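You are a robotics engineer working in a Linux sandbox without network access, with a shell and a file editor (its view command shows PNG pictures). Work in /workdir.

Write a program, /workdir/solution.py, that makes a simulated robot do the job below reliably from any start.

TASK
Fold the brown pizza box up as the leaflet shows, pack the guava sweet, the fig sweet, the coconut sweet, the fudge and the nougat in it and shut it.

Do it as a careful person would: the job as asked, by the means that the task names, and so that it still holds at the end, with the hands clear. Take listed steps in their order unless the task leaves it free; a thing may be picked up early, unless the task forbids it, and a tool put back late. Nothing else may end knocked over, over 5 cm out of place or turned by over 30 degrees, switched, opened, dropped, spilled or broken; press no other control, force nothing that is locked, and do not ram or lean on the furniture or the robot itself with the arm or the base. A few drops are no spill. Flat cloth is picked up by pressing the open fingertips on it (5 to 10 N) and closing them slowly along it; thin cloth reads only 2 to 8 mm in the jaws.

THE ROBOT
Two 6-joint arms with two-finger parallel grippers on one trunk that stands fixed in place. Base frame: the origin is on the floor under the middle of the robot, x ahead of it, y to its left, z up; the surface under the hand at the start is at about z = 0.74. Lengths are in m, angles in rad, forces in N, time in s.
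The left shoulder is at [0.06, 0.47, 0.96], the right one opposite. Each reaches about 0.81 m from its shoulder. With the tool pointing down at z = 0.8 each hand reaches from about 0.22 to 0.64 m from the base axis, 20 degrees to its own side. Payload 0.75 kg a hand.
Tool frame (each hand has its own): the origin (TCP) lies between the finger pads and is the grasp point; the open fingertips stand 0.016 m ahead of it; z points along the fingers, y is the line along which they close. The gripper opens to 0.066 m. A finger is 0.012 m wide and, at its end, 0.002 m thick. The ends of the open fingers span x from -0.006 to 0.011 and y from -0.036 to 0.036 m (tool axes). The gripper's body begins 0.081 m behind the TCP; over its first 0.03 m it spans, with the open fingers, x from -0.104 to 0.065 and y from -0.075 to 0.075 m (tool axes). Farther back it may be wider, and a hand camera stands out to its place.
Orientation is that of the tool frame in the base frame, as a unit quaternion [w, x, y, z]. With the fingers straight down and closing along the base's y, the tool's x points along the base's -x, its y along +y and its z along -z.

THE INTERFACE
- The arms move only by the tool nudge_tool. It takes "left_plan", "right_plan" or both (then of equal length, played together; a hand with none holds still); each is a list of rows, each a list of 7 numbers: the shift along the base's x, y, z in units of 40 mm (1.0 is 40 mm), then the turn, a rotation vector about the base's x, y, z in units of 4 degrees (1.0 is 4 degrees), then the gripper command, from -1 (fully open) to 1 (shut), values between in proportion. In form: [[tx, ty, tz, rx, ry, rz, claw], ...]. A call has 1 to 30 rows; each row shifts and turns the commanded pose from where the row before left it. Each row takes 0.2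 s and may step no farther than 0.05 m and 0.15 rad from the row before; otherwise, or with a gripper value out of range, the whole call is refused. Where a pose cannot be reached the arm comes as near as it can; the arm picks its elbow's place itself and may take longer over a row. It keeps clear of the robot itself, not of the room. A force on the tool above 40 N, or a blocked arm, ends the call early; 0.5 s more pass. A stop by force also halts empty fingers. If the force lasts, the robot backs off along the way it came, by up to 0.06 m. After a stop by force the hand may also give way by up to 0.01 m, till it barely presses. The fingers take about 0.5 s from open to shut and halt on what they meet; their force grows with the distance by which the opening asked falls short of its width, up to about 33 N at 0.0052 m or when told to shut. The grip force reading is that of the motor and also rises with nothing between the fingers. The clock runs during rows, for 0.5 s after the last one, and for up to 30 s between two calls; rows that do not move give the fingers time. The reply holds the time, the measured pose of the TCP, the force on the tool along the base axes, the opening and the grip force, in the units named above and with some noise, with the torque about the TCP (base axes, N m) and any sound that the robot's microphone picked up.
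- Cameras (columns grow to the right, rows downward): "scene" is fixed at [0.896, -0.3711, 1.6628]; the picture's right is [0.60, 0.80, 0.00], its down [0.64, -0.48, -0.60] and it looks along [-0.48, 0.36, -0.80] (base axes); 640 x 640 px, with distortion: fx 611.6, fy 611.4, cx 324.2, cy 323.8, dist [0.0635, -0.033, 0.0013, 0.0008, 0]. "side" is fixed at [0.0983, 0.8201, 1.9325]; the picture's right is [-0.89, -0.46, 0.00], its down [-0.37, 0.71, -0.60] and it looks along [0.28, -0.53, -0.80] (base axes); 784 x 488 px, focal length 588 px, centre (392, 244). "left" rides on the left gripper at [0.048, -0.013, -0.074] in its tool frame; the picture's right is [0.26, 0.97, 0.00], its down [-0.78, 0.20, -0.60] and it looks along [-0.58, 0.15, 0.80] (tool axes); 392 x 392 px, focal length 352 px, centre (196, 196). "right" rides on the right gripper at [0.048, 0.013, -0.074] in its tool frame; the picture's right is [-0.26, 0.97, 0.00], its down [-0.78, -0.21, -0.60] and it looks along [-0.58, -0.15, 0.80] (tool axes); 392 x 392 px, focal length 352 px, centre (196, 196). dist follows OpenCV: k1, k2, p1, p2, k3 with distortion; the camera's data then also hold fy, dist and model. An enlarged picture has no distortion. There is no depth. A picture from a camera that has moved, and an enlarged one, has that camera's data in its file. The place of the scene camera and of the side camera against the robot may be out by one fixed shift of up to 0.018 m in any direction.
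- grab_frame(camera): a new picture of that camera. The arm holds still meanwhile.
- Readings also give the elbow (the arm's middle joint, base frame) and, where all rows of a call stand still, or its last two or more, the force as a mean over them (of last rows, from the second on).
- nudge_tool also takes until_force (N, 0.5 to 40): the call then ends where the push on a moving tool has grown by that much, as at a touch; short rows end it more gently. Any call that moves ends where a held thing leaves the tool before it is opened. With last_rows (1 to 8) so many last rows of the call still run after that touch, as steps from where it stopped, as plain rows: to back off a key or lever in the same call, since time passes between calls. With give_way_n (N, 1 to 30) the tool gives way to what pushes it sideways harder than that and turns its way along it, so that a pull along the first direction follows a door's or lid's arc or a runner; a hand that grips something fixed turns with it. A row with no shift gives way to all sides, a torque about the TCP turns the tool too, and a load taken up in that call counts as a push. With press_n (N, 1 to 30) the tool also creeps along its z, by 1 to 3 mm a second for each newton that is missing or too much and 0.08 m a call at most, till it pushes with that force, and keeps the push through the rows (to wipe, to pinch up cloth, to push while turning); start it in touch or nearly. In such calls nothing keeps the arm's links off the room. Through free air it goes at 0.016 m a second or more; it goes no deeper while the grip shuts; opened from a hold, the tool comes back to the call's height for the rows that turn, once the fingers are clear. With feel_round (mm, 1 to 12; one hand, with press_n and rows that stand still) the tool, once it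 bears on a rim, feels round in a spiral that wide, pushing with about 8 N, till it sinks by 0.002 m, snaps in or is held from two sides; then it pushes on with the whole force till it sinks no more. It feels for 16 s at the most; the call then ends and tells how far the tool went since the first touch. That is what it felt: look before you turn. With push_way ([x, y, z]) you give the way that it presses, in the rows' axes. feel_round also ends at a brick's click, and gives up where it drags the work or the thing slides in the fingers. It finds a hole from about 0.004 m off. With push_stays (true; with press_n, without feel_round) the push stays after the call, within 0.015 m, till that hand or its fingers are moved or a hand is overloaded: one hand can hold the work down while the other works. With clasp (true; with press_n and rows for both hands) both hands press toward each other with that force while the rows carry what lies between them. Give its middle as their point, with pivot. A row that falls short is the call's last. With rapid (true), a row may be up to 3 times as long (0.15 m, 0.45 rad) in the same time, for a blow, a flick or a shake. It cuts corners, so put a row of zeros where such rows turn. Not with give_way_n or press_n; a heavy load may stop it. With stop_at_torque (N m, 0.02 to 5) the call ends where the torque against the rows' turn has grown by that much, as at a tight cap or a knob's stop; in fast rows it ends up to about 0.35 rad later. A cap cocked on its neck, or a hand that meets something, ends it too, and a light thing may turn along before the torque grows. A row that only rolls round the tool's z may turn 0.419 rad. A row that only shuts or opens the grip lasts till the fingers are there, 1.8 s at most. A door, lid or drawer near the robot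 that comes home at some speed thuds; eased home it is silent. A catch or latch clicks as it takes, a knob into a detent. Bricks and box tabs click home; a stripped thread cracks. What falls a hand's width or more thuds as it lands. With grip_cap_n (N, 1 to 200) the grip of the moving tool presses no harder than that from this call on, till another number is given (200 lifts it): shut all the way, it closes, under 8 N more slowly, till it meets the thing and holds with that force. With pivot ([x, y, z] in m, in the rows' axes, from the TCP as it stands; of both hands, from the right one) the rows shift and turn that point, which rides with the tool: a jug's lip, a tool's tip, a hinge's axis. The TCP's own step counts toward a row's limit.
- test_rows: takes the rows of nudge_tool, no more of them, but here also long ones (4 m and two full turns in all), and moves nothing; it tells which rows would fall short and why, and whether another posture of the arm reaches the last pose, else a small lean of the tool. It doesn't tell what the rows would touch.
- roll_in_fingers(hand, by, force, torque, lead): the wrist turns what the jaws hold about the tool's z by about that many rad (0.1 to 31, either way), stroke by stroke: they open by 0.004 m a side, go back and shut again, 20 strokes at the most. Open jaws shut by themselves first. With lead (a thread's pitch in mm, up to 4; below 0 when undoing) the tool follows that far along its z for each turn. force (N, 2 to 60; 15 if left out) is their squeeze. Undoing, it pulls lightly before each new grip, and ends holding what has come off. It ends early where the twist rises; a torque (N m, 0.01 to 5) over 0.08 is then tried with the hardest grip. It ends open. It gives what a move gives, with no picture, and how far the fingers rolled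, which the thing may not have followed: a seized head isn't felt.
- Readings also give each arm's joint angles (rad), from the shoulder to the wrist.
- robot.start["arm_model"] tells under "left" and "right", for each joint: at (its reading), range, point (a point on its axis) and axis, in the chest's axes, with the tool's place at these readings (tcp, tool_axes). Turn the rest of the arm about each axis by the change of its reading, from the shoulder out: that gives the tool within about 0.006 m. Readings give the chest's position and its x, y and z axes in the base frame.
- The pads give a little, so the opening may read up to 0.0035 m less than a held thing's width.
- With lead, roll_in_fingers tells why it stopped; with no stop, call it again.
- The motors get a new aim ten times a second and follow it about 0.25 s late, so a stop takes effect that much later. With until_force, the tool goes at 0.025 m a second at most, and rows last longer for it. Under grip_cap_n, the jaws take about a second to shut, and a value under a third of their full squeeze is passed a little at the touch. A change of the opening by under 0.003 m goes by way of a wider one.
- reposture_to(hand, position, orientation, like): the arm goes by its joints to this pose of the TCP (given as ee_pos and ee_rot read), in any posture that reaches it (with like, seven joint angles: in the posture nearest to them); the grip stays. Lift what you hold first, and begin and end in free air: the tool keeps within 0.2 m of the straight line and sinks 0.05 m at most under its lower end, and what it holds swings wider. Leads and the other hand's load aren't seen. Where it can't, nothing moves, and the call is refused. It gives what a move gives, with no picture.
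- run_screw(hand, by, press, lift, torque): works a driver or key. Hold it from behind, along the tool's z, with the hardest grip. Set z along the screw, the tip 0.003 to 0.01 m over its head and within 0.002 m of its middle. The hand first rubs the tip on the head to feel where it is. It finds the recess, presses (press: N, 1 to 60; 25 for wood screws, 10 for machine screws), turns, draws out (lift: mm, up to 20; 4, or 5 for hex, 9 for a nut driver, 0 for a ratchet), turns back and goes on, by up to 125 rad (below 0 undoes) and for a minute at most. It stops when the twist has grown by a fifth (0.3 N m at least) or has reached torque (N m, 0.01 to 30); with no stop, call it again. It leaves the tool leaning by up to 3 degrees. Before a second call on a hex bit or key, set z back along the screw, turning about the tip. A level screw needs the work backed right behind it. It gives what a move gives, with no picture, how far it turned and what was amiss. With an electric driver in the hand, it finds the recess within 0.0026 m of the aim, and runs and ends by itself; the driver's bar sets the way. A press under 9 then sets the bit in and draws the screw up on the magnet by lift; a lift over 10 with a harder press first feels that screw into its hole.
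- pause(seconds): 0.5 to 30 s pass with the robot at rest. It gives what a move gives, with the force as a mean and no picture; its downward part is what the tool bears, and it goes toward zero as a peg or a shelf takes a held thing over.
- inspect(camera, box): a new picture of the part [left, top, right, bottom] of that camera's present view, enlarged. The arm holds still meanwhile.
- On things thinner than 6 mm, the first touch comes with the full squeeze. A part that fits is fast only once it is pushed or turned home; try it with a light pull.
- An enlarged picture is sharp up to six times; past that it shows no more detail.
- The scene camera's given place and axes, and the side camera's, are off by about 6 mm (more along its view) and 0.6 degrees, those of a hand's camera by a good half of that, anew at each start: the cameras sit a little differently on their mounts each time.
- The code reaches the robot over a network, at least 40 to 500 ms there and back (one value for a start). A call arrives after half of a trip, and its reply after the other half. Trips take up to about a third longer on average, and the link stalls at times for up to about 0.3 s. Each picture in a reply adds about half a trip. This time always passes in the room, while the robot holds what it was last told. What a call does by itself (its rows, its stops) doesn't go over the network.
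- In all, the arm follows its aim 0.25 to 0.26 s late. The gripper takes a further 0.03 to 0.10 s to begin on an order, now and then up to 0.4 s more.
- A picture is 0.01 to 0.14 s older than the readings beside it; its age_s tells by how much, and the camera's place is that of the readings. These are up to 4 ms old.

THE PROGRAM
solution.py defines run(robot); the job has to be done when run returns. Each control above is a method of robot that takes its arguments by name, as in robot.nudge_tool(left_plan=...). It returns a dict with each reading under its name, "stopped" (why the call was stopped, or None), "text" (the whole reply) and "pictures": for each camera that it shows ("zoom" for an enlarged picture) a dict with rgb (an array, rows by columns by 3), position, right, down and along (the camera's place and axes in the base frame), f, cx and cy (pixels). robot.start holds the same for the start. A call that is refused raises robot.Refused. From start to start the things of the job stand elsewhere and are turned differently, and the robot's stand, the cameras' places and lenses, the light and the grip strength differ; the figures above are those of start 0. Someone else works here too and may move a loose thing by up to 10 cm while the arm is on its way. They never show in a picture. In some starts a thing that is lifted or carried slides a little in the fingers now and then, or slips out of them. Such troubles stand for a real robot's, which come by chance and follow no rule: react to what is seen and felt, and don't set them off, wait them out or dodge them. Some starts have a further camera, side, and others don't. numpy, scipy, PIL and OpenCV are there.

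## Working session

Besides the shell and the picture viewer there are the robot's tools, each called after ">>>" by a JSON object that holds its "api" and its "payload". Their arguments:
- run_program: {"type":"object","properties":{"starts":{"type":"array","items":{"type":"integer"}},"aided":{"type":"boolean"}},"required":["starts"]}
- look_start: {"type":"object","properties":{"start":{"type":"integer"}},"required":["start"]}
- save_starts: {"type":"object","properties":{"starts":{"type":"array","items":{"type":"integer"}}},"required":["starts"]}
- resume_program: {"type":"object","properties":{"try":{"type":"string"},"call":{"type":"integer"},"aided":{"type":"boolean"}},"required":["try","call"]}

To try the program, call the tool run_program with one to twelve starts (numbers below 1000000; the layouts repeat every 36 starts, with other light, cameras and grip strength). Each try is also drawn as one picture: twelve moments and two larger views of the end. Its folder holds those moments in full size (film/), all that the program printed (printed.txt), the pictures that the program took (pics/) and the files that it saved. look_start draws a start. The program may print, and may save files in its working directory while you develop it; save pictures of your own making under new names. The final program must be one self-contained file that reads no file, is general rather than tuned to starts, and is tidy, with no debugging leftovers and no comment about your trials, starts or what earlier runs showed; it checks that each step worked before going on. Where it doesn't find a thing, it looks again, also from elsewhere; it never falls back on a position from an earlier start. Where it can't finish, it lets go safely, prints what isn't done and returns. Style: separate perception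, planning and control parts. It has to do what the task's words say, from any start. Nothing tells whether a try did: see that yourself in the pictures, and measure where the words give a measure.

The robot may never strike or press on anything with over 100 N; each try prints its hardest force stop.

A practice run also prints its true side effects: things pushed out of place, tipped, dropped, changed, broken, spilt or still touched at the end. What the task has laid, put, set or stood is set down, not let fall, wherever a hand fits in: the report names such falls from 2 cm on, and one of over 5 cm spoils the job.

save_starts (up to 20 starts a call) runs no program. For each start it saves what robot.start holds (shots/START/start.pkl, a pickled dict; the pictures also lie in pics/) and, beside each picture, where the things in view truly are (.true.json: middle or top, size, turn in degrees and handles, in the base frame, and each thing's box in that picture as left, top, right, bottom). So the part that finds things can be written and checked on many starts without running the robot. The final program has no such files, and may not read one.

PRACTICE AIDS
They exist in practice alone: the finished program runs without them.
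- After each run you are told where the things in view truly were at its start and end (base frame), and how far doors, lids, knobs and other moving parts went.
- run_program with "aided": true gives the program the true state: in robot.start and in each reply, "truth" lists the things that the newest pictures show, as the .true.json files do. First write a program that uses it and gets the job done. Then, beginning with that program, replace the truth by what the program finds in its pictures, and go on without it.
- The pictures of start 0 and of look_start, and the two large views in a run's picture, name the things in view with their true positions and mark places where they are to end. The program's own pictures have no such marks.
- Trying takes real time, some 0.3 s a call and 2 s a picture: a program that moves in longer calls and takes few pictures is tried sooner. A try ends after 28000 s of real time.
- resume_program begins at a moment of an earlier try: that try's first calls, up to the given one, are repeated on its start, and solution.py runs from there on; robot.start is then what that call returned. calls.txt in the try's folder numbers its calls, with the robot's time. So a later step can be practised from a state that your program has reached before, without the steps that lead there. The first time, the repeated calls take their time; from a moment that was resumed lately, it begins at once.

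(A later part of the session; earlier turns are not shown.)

```bash
cd /workdir; cat src/d_steps.py
```

```text
class Step:
    """One step of the leaflet: when it is done, which creases it may change, and the poses it needs room for."""

    watch, height = 170, 150

    def choices(self):
        return []

    def to_check_again(self, box):
        """Earlier steps that may be the reason why this one has failed."""
        return []

    def spots(self):
        """The places of the box (mm) that need the table under them."""
        return [(x, y) for x in (-92, 92) for y in (-60, 60)]


class FoldFlap(Step):
    """A side wall, a wing or the lid's flap is lifted and bent over.

    Walls and wings are bent so far that they stay upright. The flap keeps some spring, since that holds the lid shut."""

    def __init__(self, box, name):
        front, rear = hands_for(box)
        self.name, out = name, PANELS[name][2][0]
        if name.endswith('side'):
            far = box.way(out, 0, 0)[0] > 0
            self.hand, self.holder, self.hold, self.lean = front, rear, (-45 * out, 25, 35, 0.0, 20), -20
            self.lift, self.flap = Flap(name, -55 if far else -30), Flap(name, -20)
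            self.goal, self.extra, self.dwell, self.least = 150, 3 if far else 6, 28, 80
        else:
            self.hand, self.holder, self.hold, self.lean = rear, front, (0, 165, -28, 0.0, 18), 20 * abs(out)
            self.lift, self.flap, self.watch = Flap(name, 255 * abs(out)), Flap(name, 280 * abs(out)), 250
            self.goal, self.extra, self.dwell, self.least = (168, 2, 20, 93) if out else (FLAP_GOAL, 0, 4, 48)

    def done(self, box):
        return box[self.name] > self.least * DEG

    def choices(self):
        ears = [name for name in with_children(self.name) if name != self.name]
        return [angles_of(self.name, -2, 112)] + [angles_of(name, -50, 10) for name in ears]

    def path(self, box, angles, rest):
        out = box.way(*self.flap.out, 0)
        return bend_path(box, self.flap, rolled(leaning(box, self.hand, (0, self.lean), self.flap.out), out, -3), angles, rest)

    def poses(self, box):
        pinch = Pinch(box, self.lift, self.hand, -3.3)
        work = [pinch.open(0), pinch.closed(27, 0.055, 0, 0)] + self.path(box, [15, 90, self.goal], 0)
        return [(self.hand, pose) for pose in work] + [(self.holder, holding(box, self.holder, *self.hold))]

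    def spots(self):
        return super().spots() + [tuple(self.lift.crease)]


class TuckEar(Step):
    """An ear of a side wall is swept inwards."""

    def __init__(self, box, side, end):
        self.name, self.wall = f'{side} {end} ear', side + ' side'
        self.hand, self.holder = hands_for(box)[::1 if end == 'front' else -1]
        self.goal, self.hold = (163, (0, 190, 15, 0.04, 18)) if end == 'front' else (168, (0, -120, -15, 0.04, 18))

    def done(self, box):
        return box[self.name] > 72 * DEG

    def choices(self):
        return [angles_of(self.wall, 60, 100), angles_of(self.name, -50, 110)]

    def poses(self, box):
        work = ear_path(box.changed({self.wall: np.pi / 2}), self.name, self.hand, [-58, 20, 90, self.goal], 0)
        return [(self.hand, pose) for pose in work] + [(self.holder, holding(box, self.holder, *self.hold))]


class TrueWall(Step):
    """A side wall is set nearly upright: leaning in, it stops the front wall's strip, and leaning out, it lifts its ear too high."""

    BEST = 86

    def __init__(self, box, side):
        self.hand, self.holder = hands_for(box)
        self.name, self.hold, self.aim, self.tries = side + ' side', (-35 * SIDES[side], 28, 35, 0.0, 20), 87.5, 0

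    def done(self, box):
        return self.BEST - 2.5 - self.tries / 2 < box[self.name] / DEG < self.BEST + 2.3 or self.tries > 4

    def next_aim(self, box):
        """Where the jaws are to set the wall, allowing for their play and for what came of the last try."""
        short = self.BEST - box[self.name] / DEG
        self.aim += np.clip(short, -5, 5) * bool(self.tries)
        self.tries += 1
        return np.clip(self.aim + 1.5 * np.sign(short), 78, 97)

    def choices(self):
        return [angles_of(self.name, 60, 100)]

    def poses(self, box):
        return [(self.hand, wall_pose(box, self.name, self.hand, 88, 48)), (self.holder, holding(box, self.holder, *self.hold))]


class RollFront(Step):
    """The front wall is raised and rolled over the ears until its tabs click into the floor."""

    name, hold, watch = 'front wall', (0, 38, 32, 0.016, 22), 130
    STATES = [(0, 0, 0), (0, 2, 10), (10, 8, 15), (25, 10, 15), (50, 10, 15), (50, 35, 18), (50, 55, 20), (50, 55, 35),
              (50, 52, 63), (50, 22, 62), (48, 30, 66), (48, 4, 76), (90, 85, 95)]

    def __init__(self, box):
        self.hand, self.holder = hands_for(box)
        self.lift, self.top_folded, self.presses_left = Flap('wall top', 0, 'inner wall'), False, 3

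    @staticmethod
    def rolled_in(box):
        return box['front wall'] > 78 * DEG and box['wall top'] + box['inner wall'] > 150 * DEG

    def done(self, box):
        return self.rolled_in(box) and self.presses_left <= 0

    def to_check_again(self, box):
        return [TrueWall(box, side) for side in SIDES if box['front wall'] > 38 * DEG and not self.rolled_in(box)]

    def choices(self):
        return [[dict(zip(FRONT, np.array(state) * DEG)) for state in self.STATES]]

    def poses(self, box):
        work = [Pinch(box, self.lift, self.hand, -3.3).open(0), astride(box, self.hand, -99, 7, 34, 0)]
        return [(self.hand, pose) for pose in work] + [(self.holder, holding(box, self.holder, *self.hold))]


class Pack(Step):
    """The sweets go into five places of the tray that leave room for the fingers and for the lid's wings."""

    name, watch, PLACES = 'packing', 250, [(41, -44), (-41, -44), (0, 4), (41, 52), (-41, 52)]

    def places(self, box, hand):
        return self.PLACES[::1 if hand == hands_for(box)[0] else -1]

    def poses(self, box):
        return [(hand, Pose(box.point(x, y, 10), leaning(box, hand, (0, 0), (0, 1))))
                for hand in hands_for(box) for x, y in self.places(box, hand)[:3]]

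    @staticmethod
    def holds(box, sweet):
        corners = box.local(sweet.corners())
        return (np.abs(corners[:, 0]) < 80).all() and (np.abs(corners[:, 1] - 8) < 82).all() and corners[:, 2].max() < 45

    def place_of(self, box, sweet):
        """The place of the tray in which a sweet lies, if any."""
        near = (place for place in self.PLACES if np.linalg.norm(box.local(sweet.foot)[:2] - place) < 20)
        return next(near, None) if self.holds(box, sweet) else None


class ShutLid(Step):
    """The back wall and the lid are swung over, with the wings and the flap inside."""

    name, watch, height, AJAR = 'lid', 150, 240, 156

    def __init__(self, box):
        self.holder, self.hand = hands_for(box)

    def done(self, box):
        return lid_angle(box) > 176

    def choices(self):
        return [[lid_state(back, lid) for back in range(0, 91, 5) for lid in range(0, 106, 5) if abs(back - lid) < 45]]

    def ajar_choices(self):
        return [[lid_state(back, total - back) for back in (78, 84, 90) for total in range(144, 167, 2)], angles_of('lid flap', -5, 70, 5)]

    def poses(self, box):
        work = lid_lift_path(box, self.hand, [0, 70]) + lid_swing_path(box, self.hand, [15, 90, self.AJAR])
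        return [(self.hand, pose) for pose in work] + [(self.holder, lid_press_pose(lid_at(box, 180), self.holder))]


def leaflet(box):
    """The folding steps in the leaflet's order."""
    sides = sorted(SIDES, key=lambda side: -box.way(SIDES[side], 0, 0)[0])
    return ([FoldFlap(box, side + ' side') for side in sides]
            + [TuckEar(box, side, end) for end in ('back', 'front') for side in sides]
            + [TrueWall(box, side) for side in sides] + [RollFront(box)]
            + [FoldFlap(box, name) for name in (sides[0] + ' lid wing', sides[1] + ' lid wing', 'lid flap')])


def block(low, high):
    """Points on the faces of a block given in mm."""
    grid = np.stack(np.meshgrid(*(between(a, b, 16) for a, b in zip(low, high)), indexing='ij'), -1).reshape(-1, 3)
    return grid[(np.isclose(grid, low) | np.isclose(grid, high)).any(1)] * MM


HAND_BODY = np.concatenate([block((-30, -75, -100), (30, 75, -81)), block((-104, -21, -135), (-30, 21, -85)),
                            block((43, -25, -93), (65, 25, -71)), block((-30, -30, -220), (30, 30, -100))]) - TIP
PLATFORM = 0.18, 0.833
REACH = 0.592


def hand_points(pose):
    return pose.tip + np.concatenate([HAND_BODY, finger_outline(pose.gap, (-1, 1))[::6]]) @ pose.axes.T


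class Room:
    """How much room the hands and the box have: the arms' reach, the robot's platform, the leaflet, the table's edge."""

    def __init__(self, ground, kinematics):
        self.ground, self.kinematics = ground, kinematics

    def from_leaflet(self, points):
        """The leaflet leans back, so a point has more room the higher it is."""
        return self.ground.at(self.ground.headroom, points - (points[..., 2:] - TABLE) * [0.45, 0, 0]).min(-1)

    def for_hand(self, hand, pose, shifts=np.zeros((1, 3))):
        """What a pose has to spare, in m, for each of these shifts."""
        points = hand_points(pose) + shifts[:, None]
        reach = REACH - np.linalg.norm(pose.tip - pose.axes[:, 2] * WRIST + shifts - SHOULDERS[hand], axis=1)
        platform = np.maximum(points[..., 0] - PLATFORM[0], (points[..., 2] - PLATFORM[1]) * 2).min(1) - 0.006
        return np.min([reach, platform, self.from_leaflet(points) - 0.008], 0)

    def for_step(self, step, box, shifts=np.zeros((1, 3))):
        spots = np.array([box.point(x, y, 0) for x, y in step.spots()]) + shifts[:, None]
        card = self.from_leaflet(np.concatenate(box.sheets()) + shifts[:, None]) - 0.004
        return np.min([self.for_hand(hand, pose, shifts) for hand, pose in step.poses(box)]
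                      + [card, self.ground.at(self.ground.room, spots).min(1)], 0)

    def place_for(self, steps, box, margin):
        """Where the box should lie for the first of these steps, and for as many of the next as can be.

        It is None if the box has this margin to spare as it lies, or nearly as much as it can have."""
        side = 1 if hands_for(box)[0] == 'left' else -1
        square = box.changed(dict(x=0.0, y=0.0, yaw=np.pi * np.round(box['yaw'] / np.pi)))
        shifts = np.array([(x, side * y, 0) for x in np.arange(0.33, 0.45, 0.004) for y in np.arange(-0.01, 0.15, 0.01)])
        spare = self.for_step(steps[0], square, shifts)
        if abs(box['yaw'] - square['yaw']) < 8 * DEG and self.for_step(steps[0], box)[0] > min(margin, spare.max() - 0.006):
            return None
        for step in steps[1:6]:
            both = np.minimum(spare, self.for_step(step, square, shifts))
            if both.max() < 0.005:
                break
            spare = both
        way = np.linalg.norm(shifts - box.point(0, 0, 0) * [1, 1, 0], axis=1)
        x, y, _ = shifts[np.argmax(np.minimum(spare, 0.012) - 0.02 * way)]
        return square.changed(dict(x=x, y=y))

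    def drag_spots(self, box, goal):
        """For each hand, where its fingertips press the card to drag the box."""
        def spare(hand, spot):
            poses = [holding(each, hand, *spot, 0.05, 0) for each in (box, goal)]
            return min(min(self.for_hand(hand, pose)[0], self.ground.at(self.ground.room, pose.tip[None])[0] - 0.025, 0.015)
                       for pose in poses)

        front, rear = hands_for(box)
        rolled_up = box['front wall'] > 80 * DEG
        spots = {front: [(x, -93 if rolled_up else -45, -15) for x in (0, -30, 30)], rear: [(x, y, 15) for y in (190, 165) for x in (0, -45, 45)]}
        return {hand: max(spots[hand], key=lambda spot: spare(hand, spot)) for hand in spots}

    def around(self, hand, pose, box, sweets):
        """What a hand at a sweet has to spare, with the table, the box and these other sweets counted in."""
        points = hand_points(pose)
        platform = np.linalg.norm(np.maximum(points[:len(HAND_BODY), ::2] - PLATFORM, 0), axis=1).min() - 0.028
        return min([self.for_hand(hand, pose)[0], points[:len(HAND_BODY), 2].min() - TABLE - 0.012, platform,
                    box.distances(points[points[:, 2] > TABLE + 0.012]).min()] + [each.distances(points).min() for each in sweets])

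    def for_joints(self, hand, pose):
        """Below zero, about in m, where a pose lies beyond a joint's range or straightens the wrist."""
        q, miss = self.kinematics[hand].reach(*pose.tool())
        return min(0.001 - miss, 0.03 * (q[4] - 0.3), 0.03 * (2.9 - abs(q[5])), 0)

    def grip_for(self, sweet, box, others, failed):
        """The best grip of a sweet: upright and across its width where that has room, and none that has failed."""
        grips = [Grip(hand, across, tilt, flip) for hand in SHOULDERS for across in (1, 0) for tilt in (0, 15, 25, 35, 45, -15, -25, -35)
                 for flip in ((False, True) if tilt == 0 else (False,)) if sweet.size[across] < OPEN - 0.005]

        def worth(grip):
            pose = grip.pose(sweet)
            spare = min(self.around(grip.hand, pose, box, others), self.for_hand(grip.hand, pose.backed(0.05))[0], 0.004)
            own_side = (sweet.foot[1] > 0) == (grip.hand == 'left')
            return ((spare + self.for_joints(grip.hand, pose)) / MM - abs(grip.tilt) / 15 - 0.5 * grip.flip + 2 * own_side
                    - (sweet.size[grip.across] - sweet.size[1]) / (5 * MM) - 8 * failed.count(grip))

        return max(grips, key=worth)

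    def parking(self, sweet, grip, box, others):
        """The sweet on a free place of the table, near its hand and clear of wherever the box may be put.

        Fingers that point outwards are turned aside there, so that the wrist stays bent."""
        side, grip = 1 if grip.hand == 'left' else -1, grip._replace(flip=False)
        least, shoulder = 0.42 if grip.hand == hands_for(box)[0] else 0.45, SHOULDERS[grip.hand]
        aside = (grip.tilt > 0) * 55 * DEG * np.sign(cross(sweet.foot - shoulder, grip.pose(sweet).axes[:, 2])[2])

        def worth(parked):
            apart = min([np.linalg.norm(other.foot - parked.foot) for other in others], default=1) - 0.09
            spare = min(self.around(grip.hand, grip.pose(parked), box, others), apart, np.linalg.norm(parked.foot - shoulder) - 0.33,
                        self.ground.at(self.ground.room, parked.foot[None])[0] - 0.055, 0.01)
            return (spare + self.for_joints(grip.hand, grip.pose(parked)) - 0.02 * np.linalg.norm(parked.foot - sweet.foot)
                    - 0.03 * abs(parked.foot[0] - 0.42))

        return max((sweet.moved([x, side * y, TABLE], aside + (1 - grip.across) * np.pi / 2)
                    for x in np.arange(0.3, 0.58, 0.03) for y in np.arange(least, 0.6, 0.03)), key=worth)


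class Grip(namedtuple('Grip', 'hand across tilt flip')):
    """How a hand takes a sweet: across which of its sides, by how much the fingers point away from the shoulder, and
    whether the camera is turned away from it."""

    def pose(self, sweet):
        along = sweet.axes[:, 1 - self.across]
        along = along * np.sign(along @ (sweet.foot - SHOULDERS[self.hand]))
        axes = tool_frame(along * np.sin(self.tilt * DEG) - UP * np.cos(self.tilt * DEG), cross(UP, along) * (-1 if self.flip else 1))
        return Pose.at(sweet.foot + UP * max(0.007, sweet.size[2] - 0.022), axes, min(sweet.size[self.across] + 0.02, OPEN))

    def lookout(self, sweet):
        """A pose above the sweet from which the camera sees all of it."""
        pose = self.pose(sweet).backed(0.045)
        return pose.but(tip=pose.tip + pose.axes[:, 0] * 0.03 * np.cos(self.tilt * DEG) ** 2 + UP * 0.025, gap=OPEN)


def on_the_way(box, goal, count):
    return [box.changed({name: box[name] + (goal[name] - box[name]) * u for name in ('x', 'y', 'yaw')})
            for u in np.linspace(0, 1, count)]


def in_the_way(sweet, box, goal):
    """Whether the box, or the fingers at its edges, would meet a sweet here or on the way to the goal."""
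    ring = np.array([turn(UP * angle)[:, 0] * 0.03 for angle in np.arange(0, 360, 45) * DEG] + [np.zeros(3)])
    points = (sweet.corners()[::2, None] + ring).reshape(-1, 3)
    return any((SHEET.panel_at(each.local(points)[:, :2] * MM) != 255).any() for each in on_the_way(box, goal, 8))
```

```bash
cd /workdir; cat src/a_base.py src/b_box.py src/g_main.py; cat vis.py
```

```text
import re
from collections import namedtuple
from functools import partial

import numpy as np
import cv2
from scipy import ndimage, optimize
from scipy.spatial.transform import Rotation

MM = 0.001
DEG = np.pi / 180
UP = np.array([0.0, 0.0, 1.0])


def unit(v):
    v = np.asarray(v, float)
    return v / np.linalg.norm(v)


def turn(w):
    """Rotation matrix of a rotation vector."""
    return cv2.Rodrigues(np.asarray(w, float).reshape(3))[0]


def turn_of(R):
    """Rotation vector of a rotation matrix."""
    return Rotation.from_matrix(R).as_rotvec()


def cross(a, b):
    return np.array([a[1] * b[2] - a[2] * b[1], a[2] * b[0] - a[0] * b[2], a[0] * b[1] - a[1] * b[0]])


def tool_frame(z, y):
    """Tool axes with the fingers along z, closing as nearly along y as they can."""
    z = unit(z)
    y = unit(np.asarray(y, float) - z * (z @ np.asarray(y, float)))
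    return np.stack([cross(y, z), y, z], 1)


def from_quat(q):
    return Rotation.from_quat([q[1], q[2], q[3], q[0]]).as_matrix()


def to_quat(R):
    x, y, z, w = Rotation.from_matrix(R).as_quat()
    return [float(w), float(x), float(y), float(z)]


JOINTS = [0, 1, 3, 4, 5, 6]


class Kinematics:
    """The six moving joints of one arm."""

    def __init__(self, model, chest):
        self.at = np.array(model['at'], float)[JOINTS]
        self.limits = np.array(model['range'], float)[JOINTS]
        self.points = np.array(model['point'], float)[JOINTS] + chest
        axes = np.array(model['axis'], float)[JOINTS]
        self.axes = axes / np.linalg.norm(axes, axis=1)[:, None]
        self.tcp = np.array(model['tcp'], float) + chest
        self.tool = Rotation.from_matrix(np.array(model['tool_axes'], float).T).as_matrix()

    def chain(self, q):
        """TCP, tool axes, and a point and the direction of each joint axis."""
        R, t = np.eye(3), np.zeros(3)
        points, axes = np.empty((6, 3)), np.empty((6, 3))
        for i in range(6):
            points[i], axes[i] = R @ self.points[i] + t, R @ self.axes[i]
            R = R @ turn(self.axes[i] * (q[i] - self.at[i]))
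            t = points[i] - R @ self.points[i]
        return R @ self.tcp + t, R @ self.tool, points, axes

    def pose(self, q):
        return self.chain(q)[:2]

    def solve(self, p, R, q):
        """Joint angles near q for a pose, and by how much they miss it."""
        q = np.array(q, float)
        for _ in range(40):
            p0, R0, points, axes = self.chain(q)
            error = np.r_[p - p0, 0.2 * turn_of(R @ R0.T)]
            if error @ error < 1e-11:
                break
            J = np.r_[np.cross(axes, p0 - points).T, 0.2 * axes.T]
            step = np.linalg.solve(J.T @ J + 2e-6 * np.eye(6), J.T @ error)
            q += step * min(1.0, 0.4 / np.abs(step).max())
            q = np.clip(q, self.limits[:, 0], self.limits[:, 1])
        return q, float(np.linalg.norm(error))

    def reach(self, p, R):
        """The joint angles for a pose with the elbow up and the wrist not flipped, and by how much they miss it."""
        wrist = p - R[:, 2] * 0.2 - self.points[0]
        q = self.at * [0, 1, 1, 0, 1, 0] + [np.arctan2(wrist[1], wrist[0]) * self.axes[0, 2], 0, 0, 0, 0, 0]
        _, level, _, axes = self.chain(q)
        across = R[:, 1] - axes[5] * (R[:, 1] @ axes[5])
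        q[5] = np.arctan2(cross(level[:, 1], across) @ axes[5], level[:, 1] @ across)
        q, miss = self.solve(p, R, q)
        if q[4] < 0:
            q[3:] = q[3] - np.pi * np.sign(q[3]), -q[4], q[5] - np.pi * np.sign(q[5])
        return q, miss

    def weight_torques(self, q):
        """Torques of the arm's own weight about its joints, roughly."""
        p, _, points, axes = self.chain(q)
        masses = ((1, 0.8, (points[1] + points[2]) / 2), (2, 1.0, (points[2] + points[4]) / 2),
                  (5, 1.0, 0.45 * points[4] + 0.55 * p))
        return np.array([sum(-9.8 * m * cross(c - points[j], UP) @ axes[j] for last, m, c in masses if last >= j)
                         for j in range(6)])


# ---------------------------------------------------------------- the box

CARD = 3 * MM
SIDES = {'left': -1, 'right': 1}


def mirrored(half):
    return half + [(-x, y) for x, y in reversed(half)]


def cut_blank():
    """The panels of the flat blank in mm: parent, a point of the crease, the way out from it, outline.

    The origin is the middle of the floor, y points to the lid."""
    panels = {
        'floor': (None, (0, 0), (0, 0), mirrored([(91.5, -96.5), (91.5, 96.5)])),
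        'front wall': ('floor', (0, -96.5), (0, -1), mirrored([(91.5, -96.5), (93, -98), (93, -144.5)])),
        'wall top': ('front wall', (0, -144.5), (0, -1), mirrored([(89.5, -144.5), (89.1, -151.5)])),
        'inner wall': ('wall top', (0, -151.5), (0, -1), mirrored(
            [(89.1, -151.5), (86.5, -196.5), (69, -196.5), (67, -199.5), (34, -199.5), (32, -196.5)])),
        'back wall': ('floor', (0, 96.5), (0, 1), mirrored([(91.5, 96.5), (91.5, 144.5)])),
        'lid': ('back wall', (0, 144.5), (0, 1), mirrored([(87.5, 144.5), (87.5, 327.5)])),
        'lid flap': ('lid', (0, 327.5), (0, 1), mirrored([(81, 327.5), (70, 367)])),
    }
    for name, s in SIDES.items():
        def on_side(outline):
            return [(s * x, y) for x, y in outline]
        wall = name + ' side'
        panels[wall] = ('floor', (s * 91.5, 0), (s, 0), on_side([(91.5, -93), (139.5, -93), (139.5, 93), (91.5, 93)]))
        panels[name + ' front ear'] = (wall, (s * 116, -93), (0, -1), on_side(
            [(94.6, -93), (94.6, -152.3), (127.7, -152.3), (137.8, -132), (137.8, -93)]))
        panels[name + ' back ear'] = (wall, (s * 116, 93), (0, 1), on_side(
            [(94.6, 93), (94.6, 147.5), (127.5, 147.5), (137.7, 128.5), (137.7, 93)]))
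        panels[name + ' lid wing'] = ('lid', (s * 87.5, 240), (s, 0), on_side(
            [(87.5, 149.2), (96, 150.7), (103.8, 156.3), (111.7, 165.3), (119.5, 177.3), (127.2, 193.5), (127.2, 303.8),
             (87.5, 320)]))
    return panels


PANELS = cut_blank()
NAMES = list(PANELS)
SLOTS = [[(s * 32.3, -91.6), (s * 68.5, -91.6), (s * 68.5, -87.4), (s * 32.3, -87.4)] for s in (-1, 1)]


class Sheet:
    """Which panel lies where on the flat blank, and points along the panels' cut edges and creases."""

    CORNER, CELL = np.array([-0.16, -0.22]), 0.4 * MM

    def __init__(self):
        self.map = np.full((1520, 800), 255, np.uint8)
        shapes = [(i, PANELS[name][3], i) for i, name in enumerate(NAMES)] + [(0, slot, 255) for slot in SLOTS]
        for _, outline, label in shapes:
            cells = (np.array(outline) * MM - self.CORNER) / self.CELL
            cv2.fillPoly(self.map, [np.round(cells * 16).astype(np.int32)], label, shift=4)
        rows = []
        for i, outline, _ in shapes:
            corners = np.array(outline) * MM
            for a, b in zip(corners, np.roll(corners, -1, 0)):
                count = int(np.linalg.norm(b - a) / 0.004)
                along = unit(b - a)
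                for point in a + np.outer((np.arange(count) + 0.5) / max(count, 1), b - a):
                    for out in (np.array([along[1], -along[0]]), np.array([-along[1], along[0]])):
                        beyond = self.panel_at(point + out * MM)
                        if self.panel_at(point - out * MM) == i and beyond != i:
                            rows.append([i, i if beyond == 255 else beyond, *point, 0, *out, 0])
        rows = np.array(rows)
        self.owner, self.neighbour = rows[:, :2].T.astype(int)
        self.points, self.outward = rows[:, 2:5], rows[:, 5:8]

    def panel_at(self, xy):
        cell = np.clip(np.nan_to_num((xy - self.CORNER) / self.CELL + 0.5), 0, (799, 1519)).astype(int)
        return self.map[cell[..., 1], cell[..., 0]]


SHEET = Sheet()


class Box:
    """Where the box lies and how far each crease is bent."""

    def __init__(self, x, y, z, yaw):
        self.values = dict(x=x, y=y, z=z, yaw=yaw, **dict.fromkeys(NAMES[1:], 0.0))

    def __getitem__(self, name):
        return self.values[name]

    def changed(self, values):
        other = Box(0, 0, 0, 0)
        other.values = {**self.values, **values}
        return other

    def way(self, x, y, z):
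        """A direction in the box's axes as one in the base frame."""
        return turn(UP * self['yaw']) @ np.array([x, y, z], float)

    def point(self, x, y, z):
        """A place in the box's axes (mm, z above the table) as one in the base frame."""
        return np.array([self['x'], self['y'], self['z']]) + self.way(x, y, z) * MM

    def local(self, p):
        return (p - self.point(0, 0, 0)) @ turn(UP * self['yaw']) / MM

    def frames(self):
        """For each panel the turn and shift that take its place on the flat blank to the base frame."""
        frames = {'floor': (turn(UP * self['yaw']), self.point(0, 0, 0) + UP * CARD / 2)}
        for name in NAMES[1:]:
            parent, crease, out, _ = PANELS[name]
            R, t = frames[parent]
            bend = turn(np.array([out[1], -out[0], 0]) * self[name])
            crease = np.array([*crease, 0]) * MM
            frames[name] = (R @ bend, t + R @ (crease - bend @ crease))
        return np.array([f[0] for f in frames.values()]), np.array([f[1] for f in frames.values()])

    def place(self, owner, points):
        R, t = self.frames()
        return np.einsum('nij,nj->ni', R[owner], points) + t[owner]

    def sheets(self):
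        """The corners of each panel in the base frame."""
        return [np.pad(np.array(PANELS[name][3]) * MM, ((0, 0), (0, 1))) @ R.T + t for name, R, t in zip(NAMES, *self.frames())]

    def distances(self, points):
        """How far these points lie from the card, for those that face a panel."""
        R, t = self.frames()
        local = (points - t[:, None]) @ R
        facing = SHEET.panel_at(local[..., :2]) == np.arange(len(NAMES))[:, None]
        return np.where(facing, np.abs(local[..., 2]) - CARD / 2, np.inf).min(0)

    def hits(self, eye, targets):
        """For each panel and target: where the ray from the eye meets the panel (1 is at the target), or inf."""
        R, t = self.frames()
        start = np.einsum('pij,pi->pj', R, eye - t)
        ways = (targets - eye) @ R
        reach = -start[:, 2:] / np.where(np.abs(ways[..., 2]) < 1e-9, 1e-9, ways[..., 2])
        met = SHEET.panel_at(start[:, None, :2] + reach[..., None] * ways[..., :2]) == np.arange(len(NAMES))[:, None]
        return np.where(met & (reach > 0), reach, np.inf)


def run(robot):
    job = Job(robot)
    try:
        job.run()
    except (Unfinished, Setback, robot.Refused) as reason:
        print('Stopped:', reason)
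    job.clear_hands()
    for part in job.left_to_do():
        print('Not done:', part)
"""loads stored hand pictures as views"""
import os,glob,time; os.makedirs('/tmp/fake',exist_ok=True); os.chdir('/tmp/fake')
for f in('a_base','b_box','c_vision','d_plan','d_steps','e_control','f_job'): exec(open('/workdir/src/%s.py'%f).read())
import pickle
np.set_printoptions(precision=1,suppress=True,linewidth=200)
def load(run):
    k=int(run.split('start')[1]); start=pickle.load(open(f'/workdir/shots/{k%36}/start.pkl','rb')); arms={h:Arm(h,start) for h in('left','right')}; out=[]
    for s in pickle.load(open(f'/workdir/runs/{run}/shots.pkl','rb')):
        if 'box' not in s or 'cal' not in s: continue
        h=list(s['pics'])[0]; d=dict(s['pics'][h]); d['rgb']=cv2.imdecode(d['rgb'],1); a=arms[h]; a.read(s['reply'])
        c=Calibration(a.kinematics); c.values=s['cal'][h]; v=HandView(d,c,a.q,a.opening); v.n=s['n']; v.hand=h
        if out and out[-1]['n']==s['n']-1 and out[-1]['tag']==s['tag'].strip(): out[-1]['views'].append(v); out[-1]['n']=s['n']; out[-1]['truth']=s['truth']
        else: out.append(dict(n=s['n'],tag=s['tag'].strip(),views=[v],box=Box(0,0,0,0).changed(s['box']),prior=Box(0,0,0,0).changed(s['prior']),truth=s['truth']))
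    return out
def draw(v,box,reach=4):
    im=cv2.resize(np.clip(v.rgb-4,0,255).astype(np.uint8)[...,::-1],None,fx=2,fy=2); e=Edges(v,box,reach)
    for uv,n,o,f in zip(e.uv,e.normal,e.offset,e.found): cv2.circle(im,tuple(np.round((uv-n*o)*2+.5).astype(int)),2,(0,255,0) if f and abs(o)<2.4 else (0,0,255),-1)
    return im
def sheet(ims,cols,size,name='/workdir/v/a.png'):
    ims=[cv2.resize(i,(size,size),interpolation=cv2.INTER_AREA) for i in ims]; ims+=[ims[0]*0]*(-len(ims)%cols)
    cv2.imwrite(name,np.vstack([np.hstack(ims[i:i+cols]) for i in range(0,len(ims),cols)]))
```

```bash
cd /workdir; cat src/d_plan.py
```

```text
# ---------------------------------------------------------------- planning

TIP = np.array([3.1, 0, 16.2]) * MM
WRIST = 0.216
NO_PUSH = np.zeros(3)
SHOULDERS = {'left': np.array([0.06, 0.47, 0.96]), 'right': np.array([0.06, -0.47, 0.96])}


class Pose:
    """Where the middle between the fingertips is to be, the tool's axes, the opening, and the push of a tip."""

    def __init__(self, tip, axes, gap=OPEN, push=NO_PUSH, finger=0):
        self.tip, self.axes, self.gap, self.push, self.finger = np.array(tip, float), axes, gap, np.array(push, float), finger

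    @staticmethod
    def at(point, axes, gap=OPEN, finger=0, push=0.0, jaws=None):
        """The pose with the lowest point of one finger's tip (-1 or 1; 0 for both) at a point."""
        tip = point - axes[:, 1] * finger * gap / 2 + UP * 4.8 * MM * abs(axes[2, 0])
        return Pose(tip, axes, gap if jaws is None else jaws, -UP * push, finger * gap / 2)

    def but(self, **changes):
        return Pose(**{**vars(self), **changes})

    def raised(self, by):
        return self.but(tip=self.tip + UP * by, push=NO_PUSH)

    def backed(self, by):
        return self.but(tip=self.tip - self.axes[:, 2] * by, push=NO_PUSH)

    def tool(self):
        return self.tip - self.axes @ TIP, self.axes

    def towards(self, other, step=0.025):
        """Even steps from this pose to another."""
        w = turn_of(other.axes @ self.axes.T)
        count = 1 + int(max(np.linalg.norm(other.tip - self.tip) / step, np.linalg.norm(w) / 0.12,
                            np.linalg.norm(other.push - self.push) / 6))
        return [Pose(self.tip + (other.tip - self.tip) * u, turn(w * u) @ self.axes, self.gap + (other.gap - self.gap) * u,
                     self.push + (other.push - self.push) * u, other.finger) for u in np.arange(1, count + 1) / count]


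def through(start, poses, step=0.025):
    """A path along straight lines from one pose through others."""
    path = []
    for pose in poses:
        path += start.towards(pose, step)
        start = pose
    return path


def leaning(box, hand, lean, close):
    """Tool axes for a hand that leans back by these degrees along the box's x and y and closes along a line of the box.

    Of the two ways round, it is the one with the camera towards the hand's own shoulder."""
    axes = tool_frame(-box.way(*np.tan(np.array(lean) * DEG), 1), box.way(*close, 0))
    return axes * [-1, -1, 1] if axes[:, 0] @ (SHOULDERS[hand] - [0.4, 0, 0.96]) < 0 else axes


def rolled(axes, out, degrees):
    """Tool axes turned so that the finger on the side `out` rises."""
    return turn(cross(out, UP) * degrees * DEG) @ axes


def finger_on(axes, way):
    return 1 if axes[:, 1] @ way > 0 else -1


def finger_outline(gap, fingers):
    """Points along the edges of these fingers, from the middle between the tips, in tool axes."""
    ends = np.array([[(7.9, 0.6, 16.2), (23.8, 0.6, -53)], [(-1.7, 0.6, 16.2), (-16.3, 0.6, -53)],
                     [(7.9, 1.5, 16.2), (23.8, 25.9, -53)], [(-1.7, 1.5, 16.2), (-16.3, 25.9, -53)]]) * MM
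    points = np.concatenate([np.linspace(a, b, 60) for a, b in ends]) + [0, gap / 2, 0]
    return np.concatenate([points * [1, finger, 1] for finger in fingers]) - TIP


def against(box, name, spot, axes, gap=0.0, fingers=(-1, 1), force=0.0):
    """The pose in which fingers bear on a panel's outer face, with their tip at a spot of it (mm on the flat blank)."""
    index = NAMES.index(name)
    R, t = (part[index] for part in box.frames())
    finger = np.mean(fingers) * gap / 2
    tip = R @ (np.array([*spot, 0]) * MM) + t - axes[:, 1] * finger
    points = (tip + finger_outline(gap, fingers) @ axes.T - t) @ R
    over = SHEET.panel_at(points[:, :2]) == index
    depth = max(points[over, 2].max(initial=0.0), 0.0) + CARD / 2
    return Pose(tip - R[:, 2] * depth, axes, gap, R[:, 2] * force, finger)


YIELD, SET = 13.0, 0.6


def set_after(degrees):
    """The angle that a crease keeps after it was bent this far."""
    return SET * max(degrees - YIELD, 0)


def moment(length, degrees, rest):
    """What a crease of this length (mm) pushes back with, in N m, when it is bent from the angle it rests at."""
    return 2.1e-5 * length * max(degrees - max(rest, set_after(degrees)), 0)


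class Flap:
    """A panel that is bent up from the table, and the place along its crease where a finger meets it (all in mm)."""

    def __init__(self, name, along, last=None):
        _, crease, out, outline = PANELS[name]
        self.name, self.last, self.out = name, last or name, np.array(out, float)
        self.crease = np.where(self.out == 0, along, crease)
        self.length = np.ptp(np.array(outline) @ self.out[::-1])
        self.width = next(w for w in np.arange(60, 0, -0.25)
                          if SHEET.panel_at((self.crease + self.out * w) * MM) == NAMES.index(self.last))

    def at(self, box, out, z):
        return box.point(*(self.crease + self.out * out), z)

    def edge(self, box):
        """How far out from the crease and how high above the table the lower side of the free edge is."""
        corner = np.array([[*(self.crease + self.out * self.width), -1.5]]) * MM
        corner = box.local(box.place([NAMES.index(self.last)], corner)[0])
        return (corner[:2] - self.crease) @ self.out, corner[2]


class Pinch:
    """Lifts the edge of a flat flap: one tip slides up to it on the table, the other holds fast on the card inside the
    crease, and the hand then rolls over that tip."""

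    def __init__(self, box, flap, hand, tilt):
        self.box, self.flap, self.tilt, self.out = box, flap, tilt, box.way(*flap.out, 0)
        self.axes = leaning(box, hand, (0, 0), flap.out)
        self.outer = finger_on(self.axes, self.out)

    def open(self, z, push=0.0, jaws=None):
        point = self.flap.at(self.box, self.flap.edge(self.box)[0] + 2.5, z)
        gap = min(OPEN, (self.flap.width + 21) * MM)
        return Pose.at(point, rolled(self.axes, self.out, self.tilt), gap, self.outer, push, jaws).but(finger=0.0)

    def closed(self, roll, gap, push, pull):
        point = self.flap.at(self.box, self.flap.edge(self.box)[0] - 0.5 - gap / MM, 2.2)
        point = point + UP * max(0, gap * np.sin(-roll * DEG) - 0.0027)
        pose = Pose.at(point, rolled(self.axes, self.out, roll), gap - 0.003 * (max(roll, 0) / 30) ** 2, -self.outer, jaws=0)
        return pose.but(finger=-self.outer * gap / 2 * np.clip((roll - self.tilt) / 3, 0, 1), push=-UP * push - self.out * pull)

    def levelling(self, gap):
        return [self.closed(self.tilt * (1 - u), gap, 14 + 6 * u, 4 * u) for u in np.arange(1, 6) / 5]

    def rolling(self, gap, last, push):
        """A brisk roll, since the inner tip creeps on the card while the crease is at its stiffest."""
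        return [self.closed(roll, gap, push, 3) for roll in np.r_[0, 2, between(6, last, 6)]]


def holding(box, hand, x, y, lean, gap, push):
    """The pose in which the fingertips press the card on the table, or the top of the finished front wall."""
    z = 51 if box['front wall'] > 80 * DEG and y < -85 else 3
    return Pose.at(box.point(x, y, z), leaning(box, hand, (0, lean), (1, 0)), gap, push=push)


def between(first, last, step):
    return np.linspace(first, last, int(abs(last - first) / step) + 2)


def bend_path(box, flap, axes, angles, rest):
    """A finger's pad follows the edge of a flap up, and its tip then presses the flap over."""
    out, path = box.way(*flap.out, 0), []
    first_bite = np.clip(flap.edge(box)[1] - 1.5, 0, 10)
    for degrees in angles:
        c, s = np.cos(degrees * DEG), np.sin(degrees * DEG)
        along, outer = out * c + UP * s, out * s - UP * c
        bite = np.interp(degrees, [40, 85], [first_bite, 11])
        point = flap.at(box, np.interp(degrees, [35, 60], [-1.5, 0.6]), 1.5) + (along * flap.width + outer * 1.5 - (UP if c > 0 else along) * bite) * MM
        lever = (flap.width - bite * (s if c > 0 else 1)) * MM
        push = -outer * moment(flap.length, degrees, rest) / lever - out * np.interp(degrees, [30, 50], [2.5, 0])
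        path.append(Pose.at(point, axes, np.interp(degrees, [100, 150], [OPEN, 0.025]), finger_on(axes, out)).but(push=push))
    return path


def ear_path(box, name, hand, angles, rest):
    """A fingertip sweeps an ear round its upright crease, low down so that the side wall stays put."""
    _, (x, y), (_, out), outline = PANELS[name]
    lever, side, path = np.ptp(np.array(outline)[:, 1]) - 17, np.sign(x), []
    for degrees in angles:
        axes = leaning(box, hand, (side * np.interp(degrees, [50, 130], [5, -6]), out * 16), (1, 0))
        outer, gap = finger_on(axes, box.way(side, 0, 0)), np.interp(degrees, [60, 110], [0.05, 0])
        path.append(against(box.changed({name: degrees * DEG}), name, (side * 107, y + out * lever), axes, gap, (outer,),
                            moment(43, degrees, rest) / lever / MM))
    return path


def wall_pose(box, name, hand, degrees, gap):
    """The jaws astride the top of a side wall, where it is when it stands at this angle."""
    flap = Flap(name, -40)
    return Pose.at(flap.at(box, 43 * np.cos(degrees * DEG), 39), leaning(box, hand, (0, -12), flap.out), gap * MM)


def lid_angle(box):
    return (box['back wall'] + box['lid']) / DEG


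def lid_state(back, lid):
    """The creases of the back wall, the lid and its flap, which stands square once it is inside the box."""
    return {'back wall': back * DEG, 'lid': lid * DEG, 'lid flap': (90 if back + lid > 172 else FLAP_REST) * DEG}


def lid_at(box, degrees):
    """The box with its back wall and lid raised by these degrees in all, shared as their creases give."""
    back = np.interp(degrees, [0, 20, 130, 150, 180], [0, 18, 76, 88, 90])
    return box.changed(lid_state(back, degrees - back))


def lid_lift_path(box, hand, angles):
    """The fingers hold the lid's flap and raise the lid by it; the flap gives where the wrist can follow no farther."""
    path = []
    for degrees in angles:
        lean = np.clip(90 - degrees - FLAP_REST, -48, 32)
        state = lid_at(box, degrees).changed({'lid flap': (90 - degrees - lean) * DEG})
        tip = state.place([NAMES.index('lid flap')], np.array([[0, 348, 0]]) * MM)[0]
        path.append(Pose(tip, leaning(box, hand, (0, lean), (0, 1)), 0.0))
    return path


def lid_swing_path(box, hand, angles):
    """The shut fingers push the lid up and over from behind; they rub towards its end, which draws the back wall upright."""
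    return [against(lid_at(box, degrees), 'lid', (0, np.interp(degrees, [20, 45, 150], [316, 298, 308])),
                    leaning(box, hand, (0, np.interp(degrees, [15, 40], [38, 45])), (1, 0)), force=1.0) for degrees in angles]


def backing(box, hand):
    """The shut fingers against the outside of the front wall, which keep the box from sliding."""
    return against(box, 'front wall', (0, -126), leaning(box, hand, (0, -40), (0, 1)))


def fork_pose(box, hand, degrees):
    """The inner finger bears on the lid near its crease, and the outer one comes to stand behind the back wall."""
    state = lid_at(box, degrees)
    spots = np.array([(0, 136.5, -1.5), (0, 205, -1.5)]) * MM
    wall, lid = box.local(state.place([NAMES.index('back wall'), NAMES.index('lid')], spots))
    axes = leaning(box, hand, (0, min(np.arctan2(lid[2] - wall[2], wall[1] - lid[1]) / DEG, 52)), (0, 1))
    return against(state, 'lid', (0, 205), axes, OPEN, (finger_on(axes, box.way(0, -1, 0)),), np.interp(degrees, [90, 150], [0, 2.5]))


FLAP_GOAL = 110
FLAP_REST = set_after(FLAP_GOAL)


def lid_over(box, degrees, flap=FLAP_REST):
    """The box with its lid at this angle to the table, while the back wall stays as it is."""
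    return box.changed({'lid': degrees * DEG - box['back wall'], 'lid flap': flap * DEG})


def tuck_pose(box, hand, lid, flap):
    """The outer finger holds the flap at an angle, and the inner one keeps the lid from springing up."""
    axes = leaning(box, hand, (0, -40), (0, 1))
    return against(lid_over(box, lid, flap), 'lid flap', (0, 353.5), axes, 0.034, (finger_on(axes, box.way(0, -1, 0)),),
                   moment(162, flap, FLAP_REST) / 0.026)


def flap_lookout(box, hand):
    """A pose from which the camera sees the whole flap of a lid that is ajar."""
    pose = tuck_pose(box, hand, lid_angle(box), FLAP_REST).backed(0.075)
    return pose.but(tip=pose.tip + pose.axes[:, 0] * 0.06, gap=OPEN)


def lid_press_pose(box, hand, lid=180, gap=62, lean=20, force=8.0):
    """The inner finger presses on the lid, with the outer one in front of the box."""
    axes = leaning(box, hand, (0, -lean), (0, 1))
    return against(lid_over(box, lid), 'lid', (0, 297), axes, gap * MM, (finger_on(axes, box.way(0, 1, 0)),), force)


def tuck_path(box, hand):
    """Bends the flap in, lowers it behind the front wall, hands the lid over to the inner finger and presses it home."""
    lid = lid_angle(box)
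    stops = [(lid, 15), (lid, FLAP_REST + 8), (max(lid, 162), 112), (167, 112), (170.5, 106)]
    path = [tuck_pose(box, hand, *state) for first, last, count in zip(stops, stops[1:], (8, 12, 6, 6))
            for state in np.linspace(first, last, count)[1:]]
    path += through(path[-1], [lid_press_pose(box, hand, 171, *hold, 1.5) for hold in ((41, 29), (50, 24), (62, 20))], 0.006)
    return path + [lid_press_pose(box, hand, degrees, force=force) for degrees, force in zip(np.linspace(172, 180, 7), np.linspace(2, 8, 7))]


FRONT = ('front wall', 'wall top', 'inner wall')
RAISING = np.array([(4, 5, 12), (18, 9, 18), (40, 11, 21), (66, 11, 22), (88, 12, 22)], float)
# the three creases; how far from its crease a fingertip bears on the inner wall (mm), and how hard; the hand's lean
CREASING = np.array([(32, 3, 10, 7, 0, 38), (60, 5, 12, 7, 2, 34), (88, 7, 14, 7, 3, 30), (90, 16, 20, 7, 18, 30),
                     (90, 40, 22, 8, 14, 30)], float)
CATCHING = np.array([(90, 45, 22, 8, 13, 30), (90, 70, 26, 9, 12, 30), (90, 88, 32, 9.5, 12, 30), (90, 95, 42, 11, 12, 30)], float)
FOLDING = np.array([(90, 95, 40, 14, 9, 30), (90, 92, 40, 21, 6, 30), (90, 92, 45, 28, 4, 16), (90, 92, 54, 38, 3, 2)], float)
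ASTRIDE = 32


def stages(table):
    return [[np.interp(stage, np.arange(len(table)), column) for column in table.T] for stage in np.arange(0, len(table) - 0.9, 0.25)]


def astride(box, hand, y, z, gap, lean, push=0.0):
    """A pose astride the front wall, given by its outer fingertip's place and the opening (mm)."""
    axes = leaning(box, hand, (0, -lean), (0, 1))
    return Pose.at(box.point(0, y, z), axes, gap * MM, finger_on(axes, box.way(0, -1, 0)), push).but(finger=0.0)


def pinching_front(box, hand, z, push):
    return astride(box, hand, -98.3, z, 10, 0, push).but(gap=0.0)


def raise_front_path(box, hand):
    """The shut fingers slide under the edge of the front wall's strip, raise the strip and let it spring back."""
    flap, axes, path = Flap('wall top', 0, 'inner wall'), leaning(box, hand, (0, -30), (0, 1)), []
    inner = finger_on(axes, box.way(0, 1, 0))
    along_back = axes[:, 2] * np.cos(19.4 * DEG) - axes[:, 1] * inner * np.sin(19.4 * DEG)
    for angles in stages(RAISING):
        state = box.changed({name: max(angle * DEG, box[name]) for name, angle in zip(FRONT, angles)})
        if sum(state[name] for name in FRONT) < 80 * DEG:
            path.append(Pose(flap.at(box, *flap.edge(state)) + (along_back * 16 - axes[:, 1] * inner * 1.5) * MM, axes, 0.0))
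        else:
            path.append(against(state, 'inner wall', (0, -181), axes, force=3.0))
    edge_out, edge_z = flap.edge(box)
    low = np.clip(edge_z - 9, 0.5, box.local(path[0].tip)[2])
    outside, under = (path[0].but(tip=flap.at(box, edge_out + offset, low)) for offset in (7, -7))
    return [outside] + through(outside, [under, path[0]], 0.005) + path[1:] + path[-1:] * 4 + path[-3:5:-2]


def wipe_path(box, hand, table):
    """The inner fingertip pushes the raised strip over, close by the wall's top, whose crease is the stiffer one."""
    path = []
    for *creases, reach, force, lean in stages(table):
        state, axes = box.changed(dict(zip(FRONT, np.array(creases) * DEG))), leaning(box, hand, (0, -lean), (0, 1))
        inner = finger_on(axes, box.way(0, 1, 0))
        pose, finger = against(state, 'inner wall', (0, -151.5 - reach), axes, 0.0, (inner,), force), inner * ASTRIDE * MM / 2
        path.append(Pose(pose.tip - axes[:, 1] * finger, axes, ASTRIDE * MM, pose.push, finger))
    return path


def catch_path(box, hand, inwards):
    """The fingertip presses the strip straight down over the ears; a wall that is pushed against them would swing them in."""
    return [pose.but(tip=pose.tip + box.way(0, inwards * MM, 0), push=box.way(0, max(4.5 - row, 1.5), -np.linalg.norm(pose.push)))
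            for row, pose in enumerate(wipe_path(box, hand, CATCHING))]


def gather_path(box, hand):
    """The outer finger brings a strip upright that has been folded before and has sprung back.

    The opening changes in wide steps only, since the jaws make a small change by way of a wider opening."""
    first = astride(box, hand, -168, 20, 66, 38)
    path = [first] + through(first, [astride(box, hand, -118, 24, 66, 38), astride(box, hand, -99, 36, 66, 38)], 0.005)
    return path + [astride(box, hand, -99, 36, gap, 38) for gap in (56, 46, 39, ASTRIDE)]


def watching(box, hand, x, y, height=150, lean=5):
    """A pose from which a hand's camera looks along the box at a place of it."""
    side = 1 if hand == 'left' else -1
    axes = leaning(box, hand, (0, -lean if hand == hands_for(box)[0] else lean), (1, 0))
    along = axes @ [-0.58, side * 0.15, 0.8]
    eye = box.point(x, y, 15) + along * (height + 75) * MM / along[2]
    return Pose(eye - axes @ (np.array([0.048, -side * 0.013, -0.074]) - TIP), axes)


def hands_for(box):
    """The hand on the side of the box's front, and the one on the side of its lid."""
    return ('left', 'right') if box.way(0, -1, 0)[1] > 0 else ('right', 'left')


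def looking_at(hand, target, height, heading, nod=0, tilt=0):
    """A pose with the tips at a height above the table, whose camera looks at a point.

    The heading counts from straight ahead towards the other arm; a nod makes the view steeper."""
    side = 1 if hand == 'left' else -1
    ahead = turn(UP * -side * heading * DEG)[:, 0]
    axes = turn(cross(UP, ahead) * nod * DEG) @ turn(ahead * side * tilt * DEG) @ tool_frame(-UP, cross(UP, ahead))
    eye, along = axes @ (np.array([0.048, -side * 0.013, -0.074]) - TIP), axes @ [-0.58, side * 0.15, 0.8]
    return Pose(target - eye - along * (TABLE + height + eye[2] - target[2]) / -along[2], axes)


# place on the blank's front half and on its lid half (mm); height, heading, nod, tilt
SURVEY = [((0, -60), (0, 230), 0.17, 50, 15, 0), ((-90, -130), (-70, 280), 0.16, 0, 0, 18),
          ((80, -110), (80, 270), 0.14, 130, 10, -15), ((-90, -110), (-80, 150), 0.10, 90, 22, 15),
          ((90, 40), (90, 130), 0.11, 90, -15, -20), ((-60, -150), (-40, 320), 0.09, 20, 10, -18),
          ((-70, 20), (-70, 140), 0.09, 70, -10, 22), ((70, -120), (70, 280), 0.08, 100, 0, 0)]


def survey_poses(box, hand):
    """Poses from which a hand sees the flat blank with its joints turned in many ways, each on its own side."""
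    side, poses = 1 if hand == 'left' else -1, []
    middle, in_front = box.point(0, 85, 0)[1], box.way(0, -1, 0)[1] * side > 0
    for front, back, *view in SURVEY:
        x, y = front if in_front else back
        pose = looking_at(hand, box.point(x * -np.sign(box.way(1, 0, 0)[0]), y, 0), *view)
        tip = [np.clip(pose.tip[0], 0.27, 0.42), middle + side * max(side * (pose.tip[1] - middle), 0.14), pose.tip[2]]
        poses.append(pose.but(tip=tip))
    return poses


def scan_poses(hand, aside):
    """Poses from which a hand sees its half of the table, this far outwards from the usual ones."""
    side = 1 if hand == 'left' else -1
    return [looking_at(hand, UP * TABLE, 0.27, heading, nod).but(tip=[x, side * (y + aside), TABLE + 0.27])
            for x, y, heading, nod in ((0.3, 0.14, 15, 30), (0.42, 0.34, 30, 15), (0.42, 0.52, 15, 15), (0.3, 0.44, 70, 40))]


def sentry(box, hand):
    """A pose from which a hand sees the tray while the other one is over it."""
    return watching(box, hand, 0, 0 if hand == hands_for(box)[0] else 40, 220, 13)


def standby(hand):
    return looking_at(hand, UP * TABLE, 0.2, 40).but(tip=[0.32, 0.4 if hand == 'left' else -0.4, TABLE + 0.2])
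```

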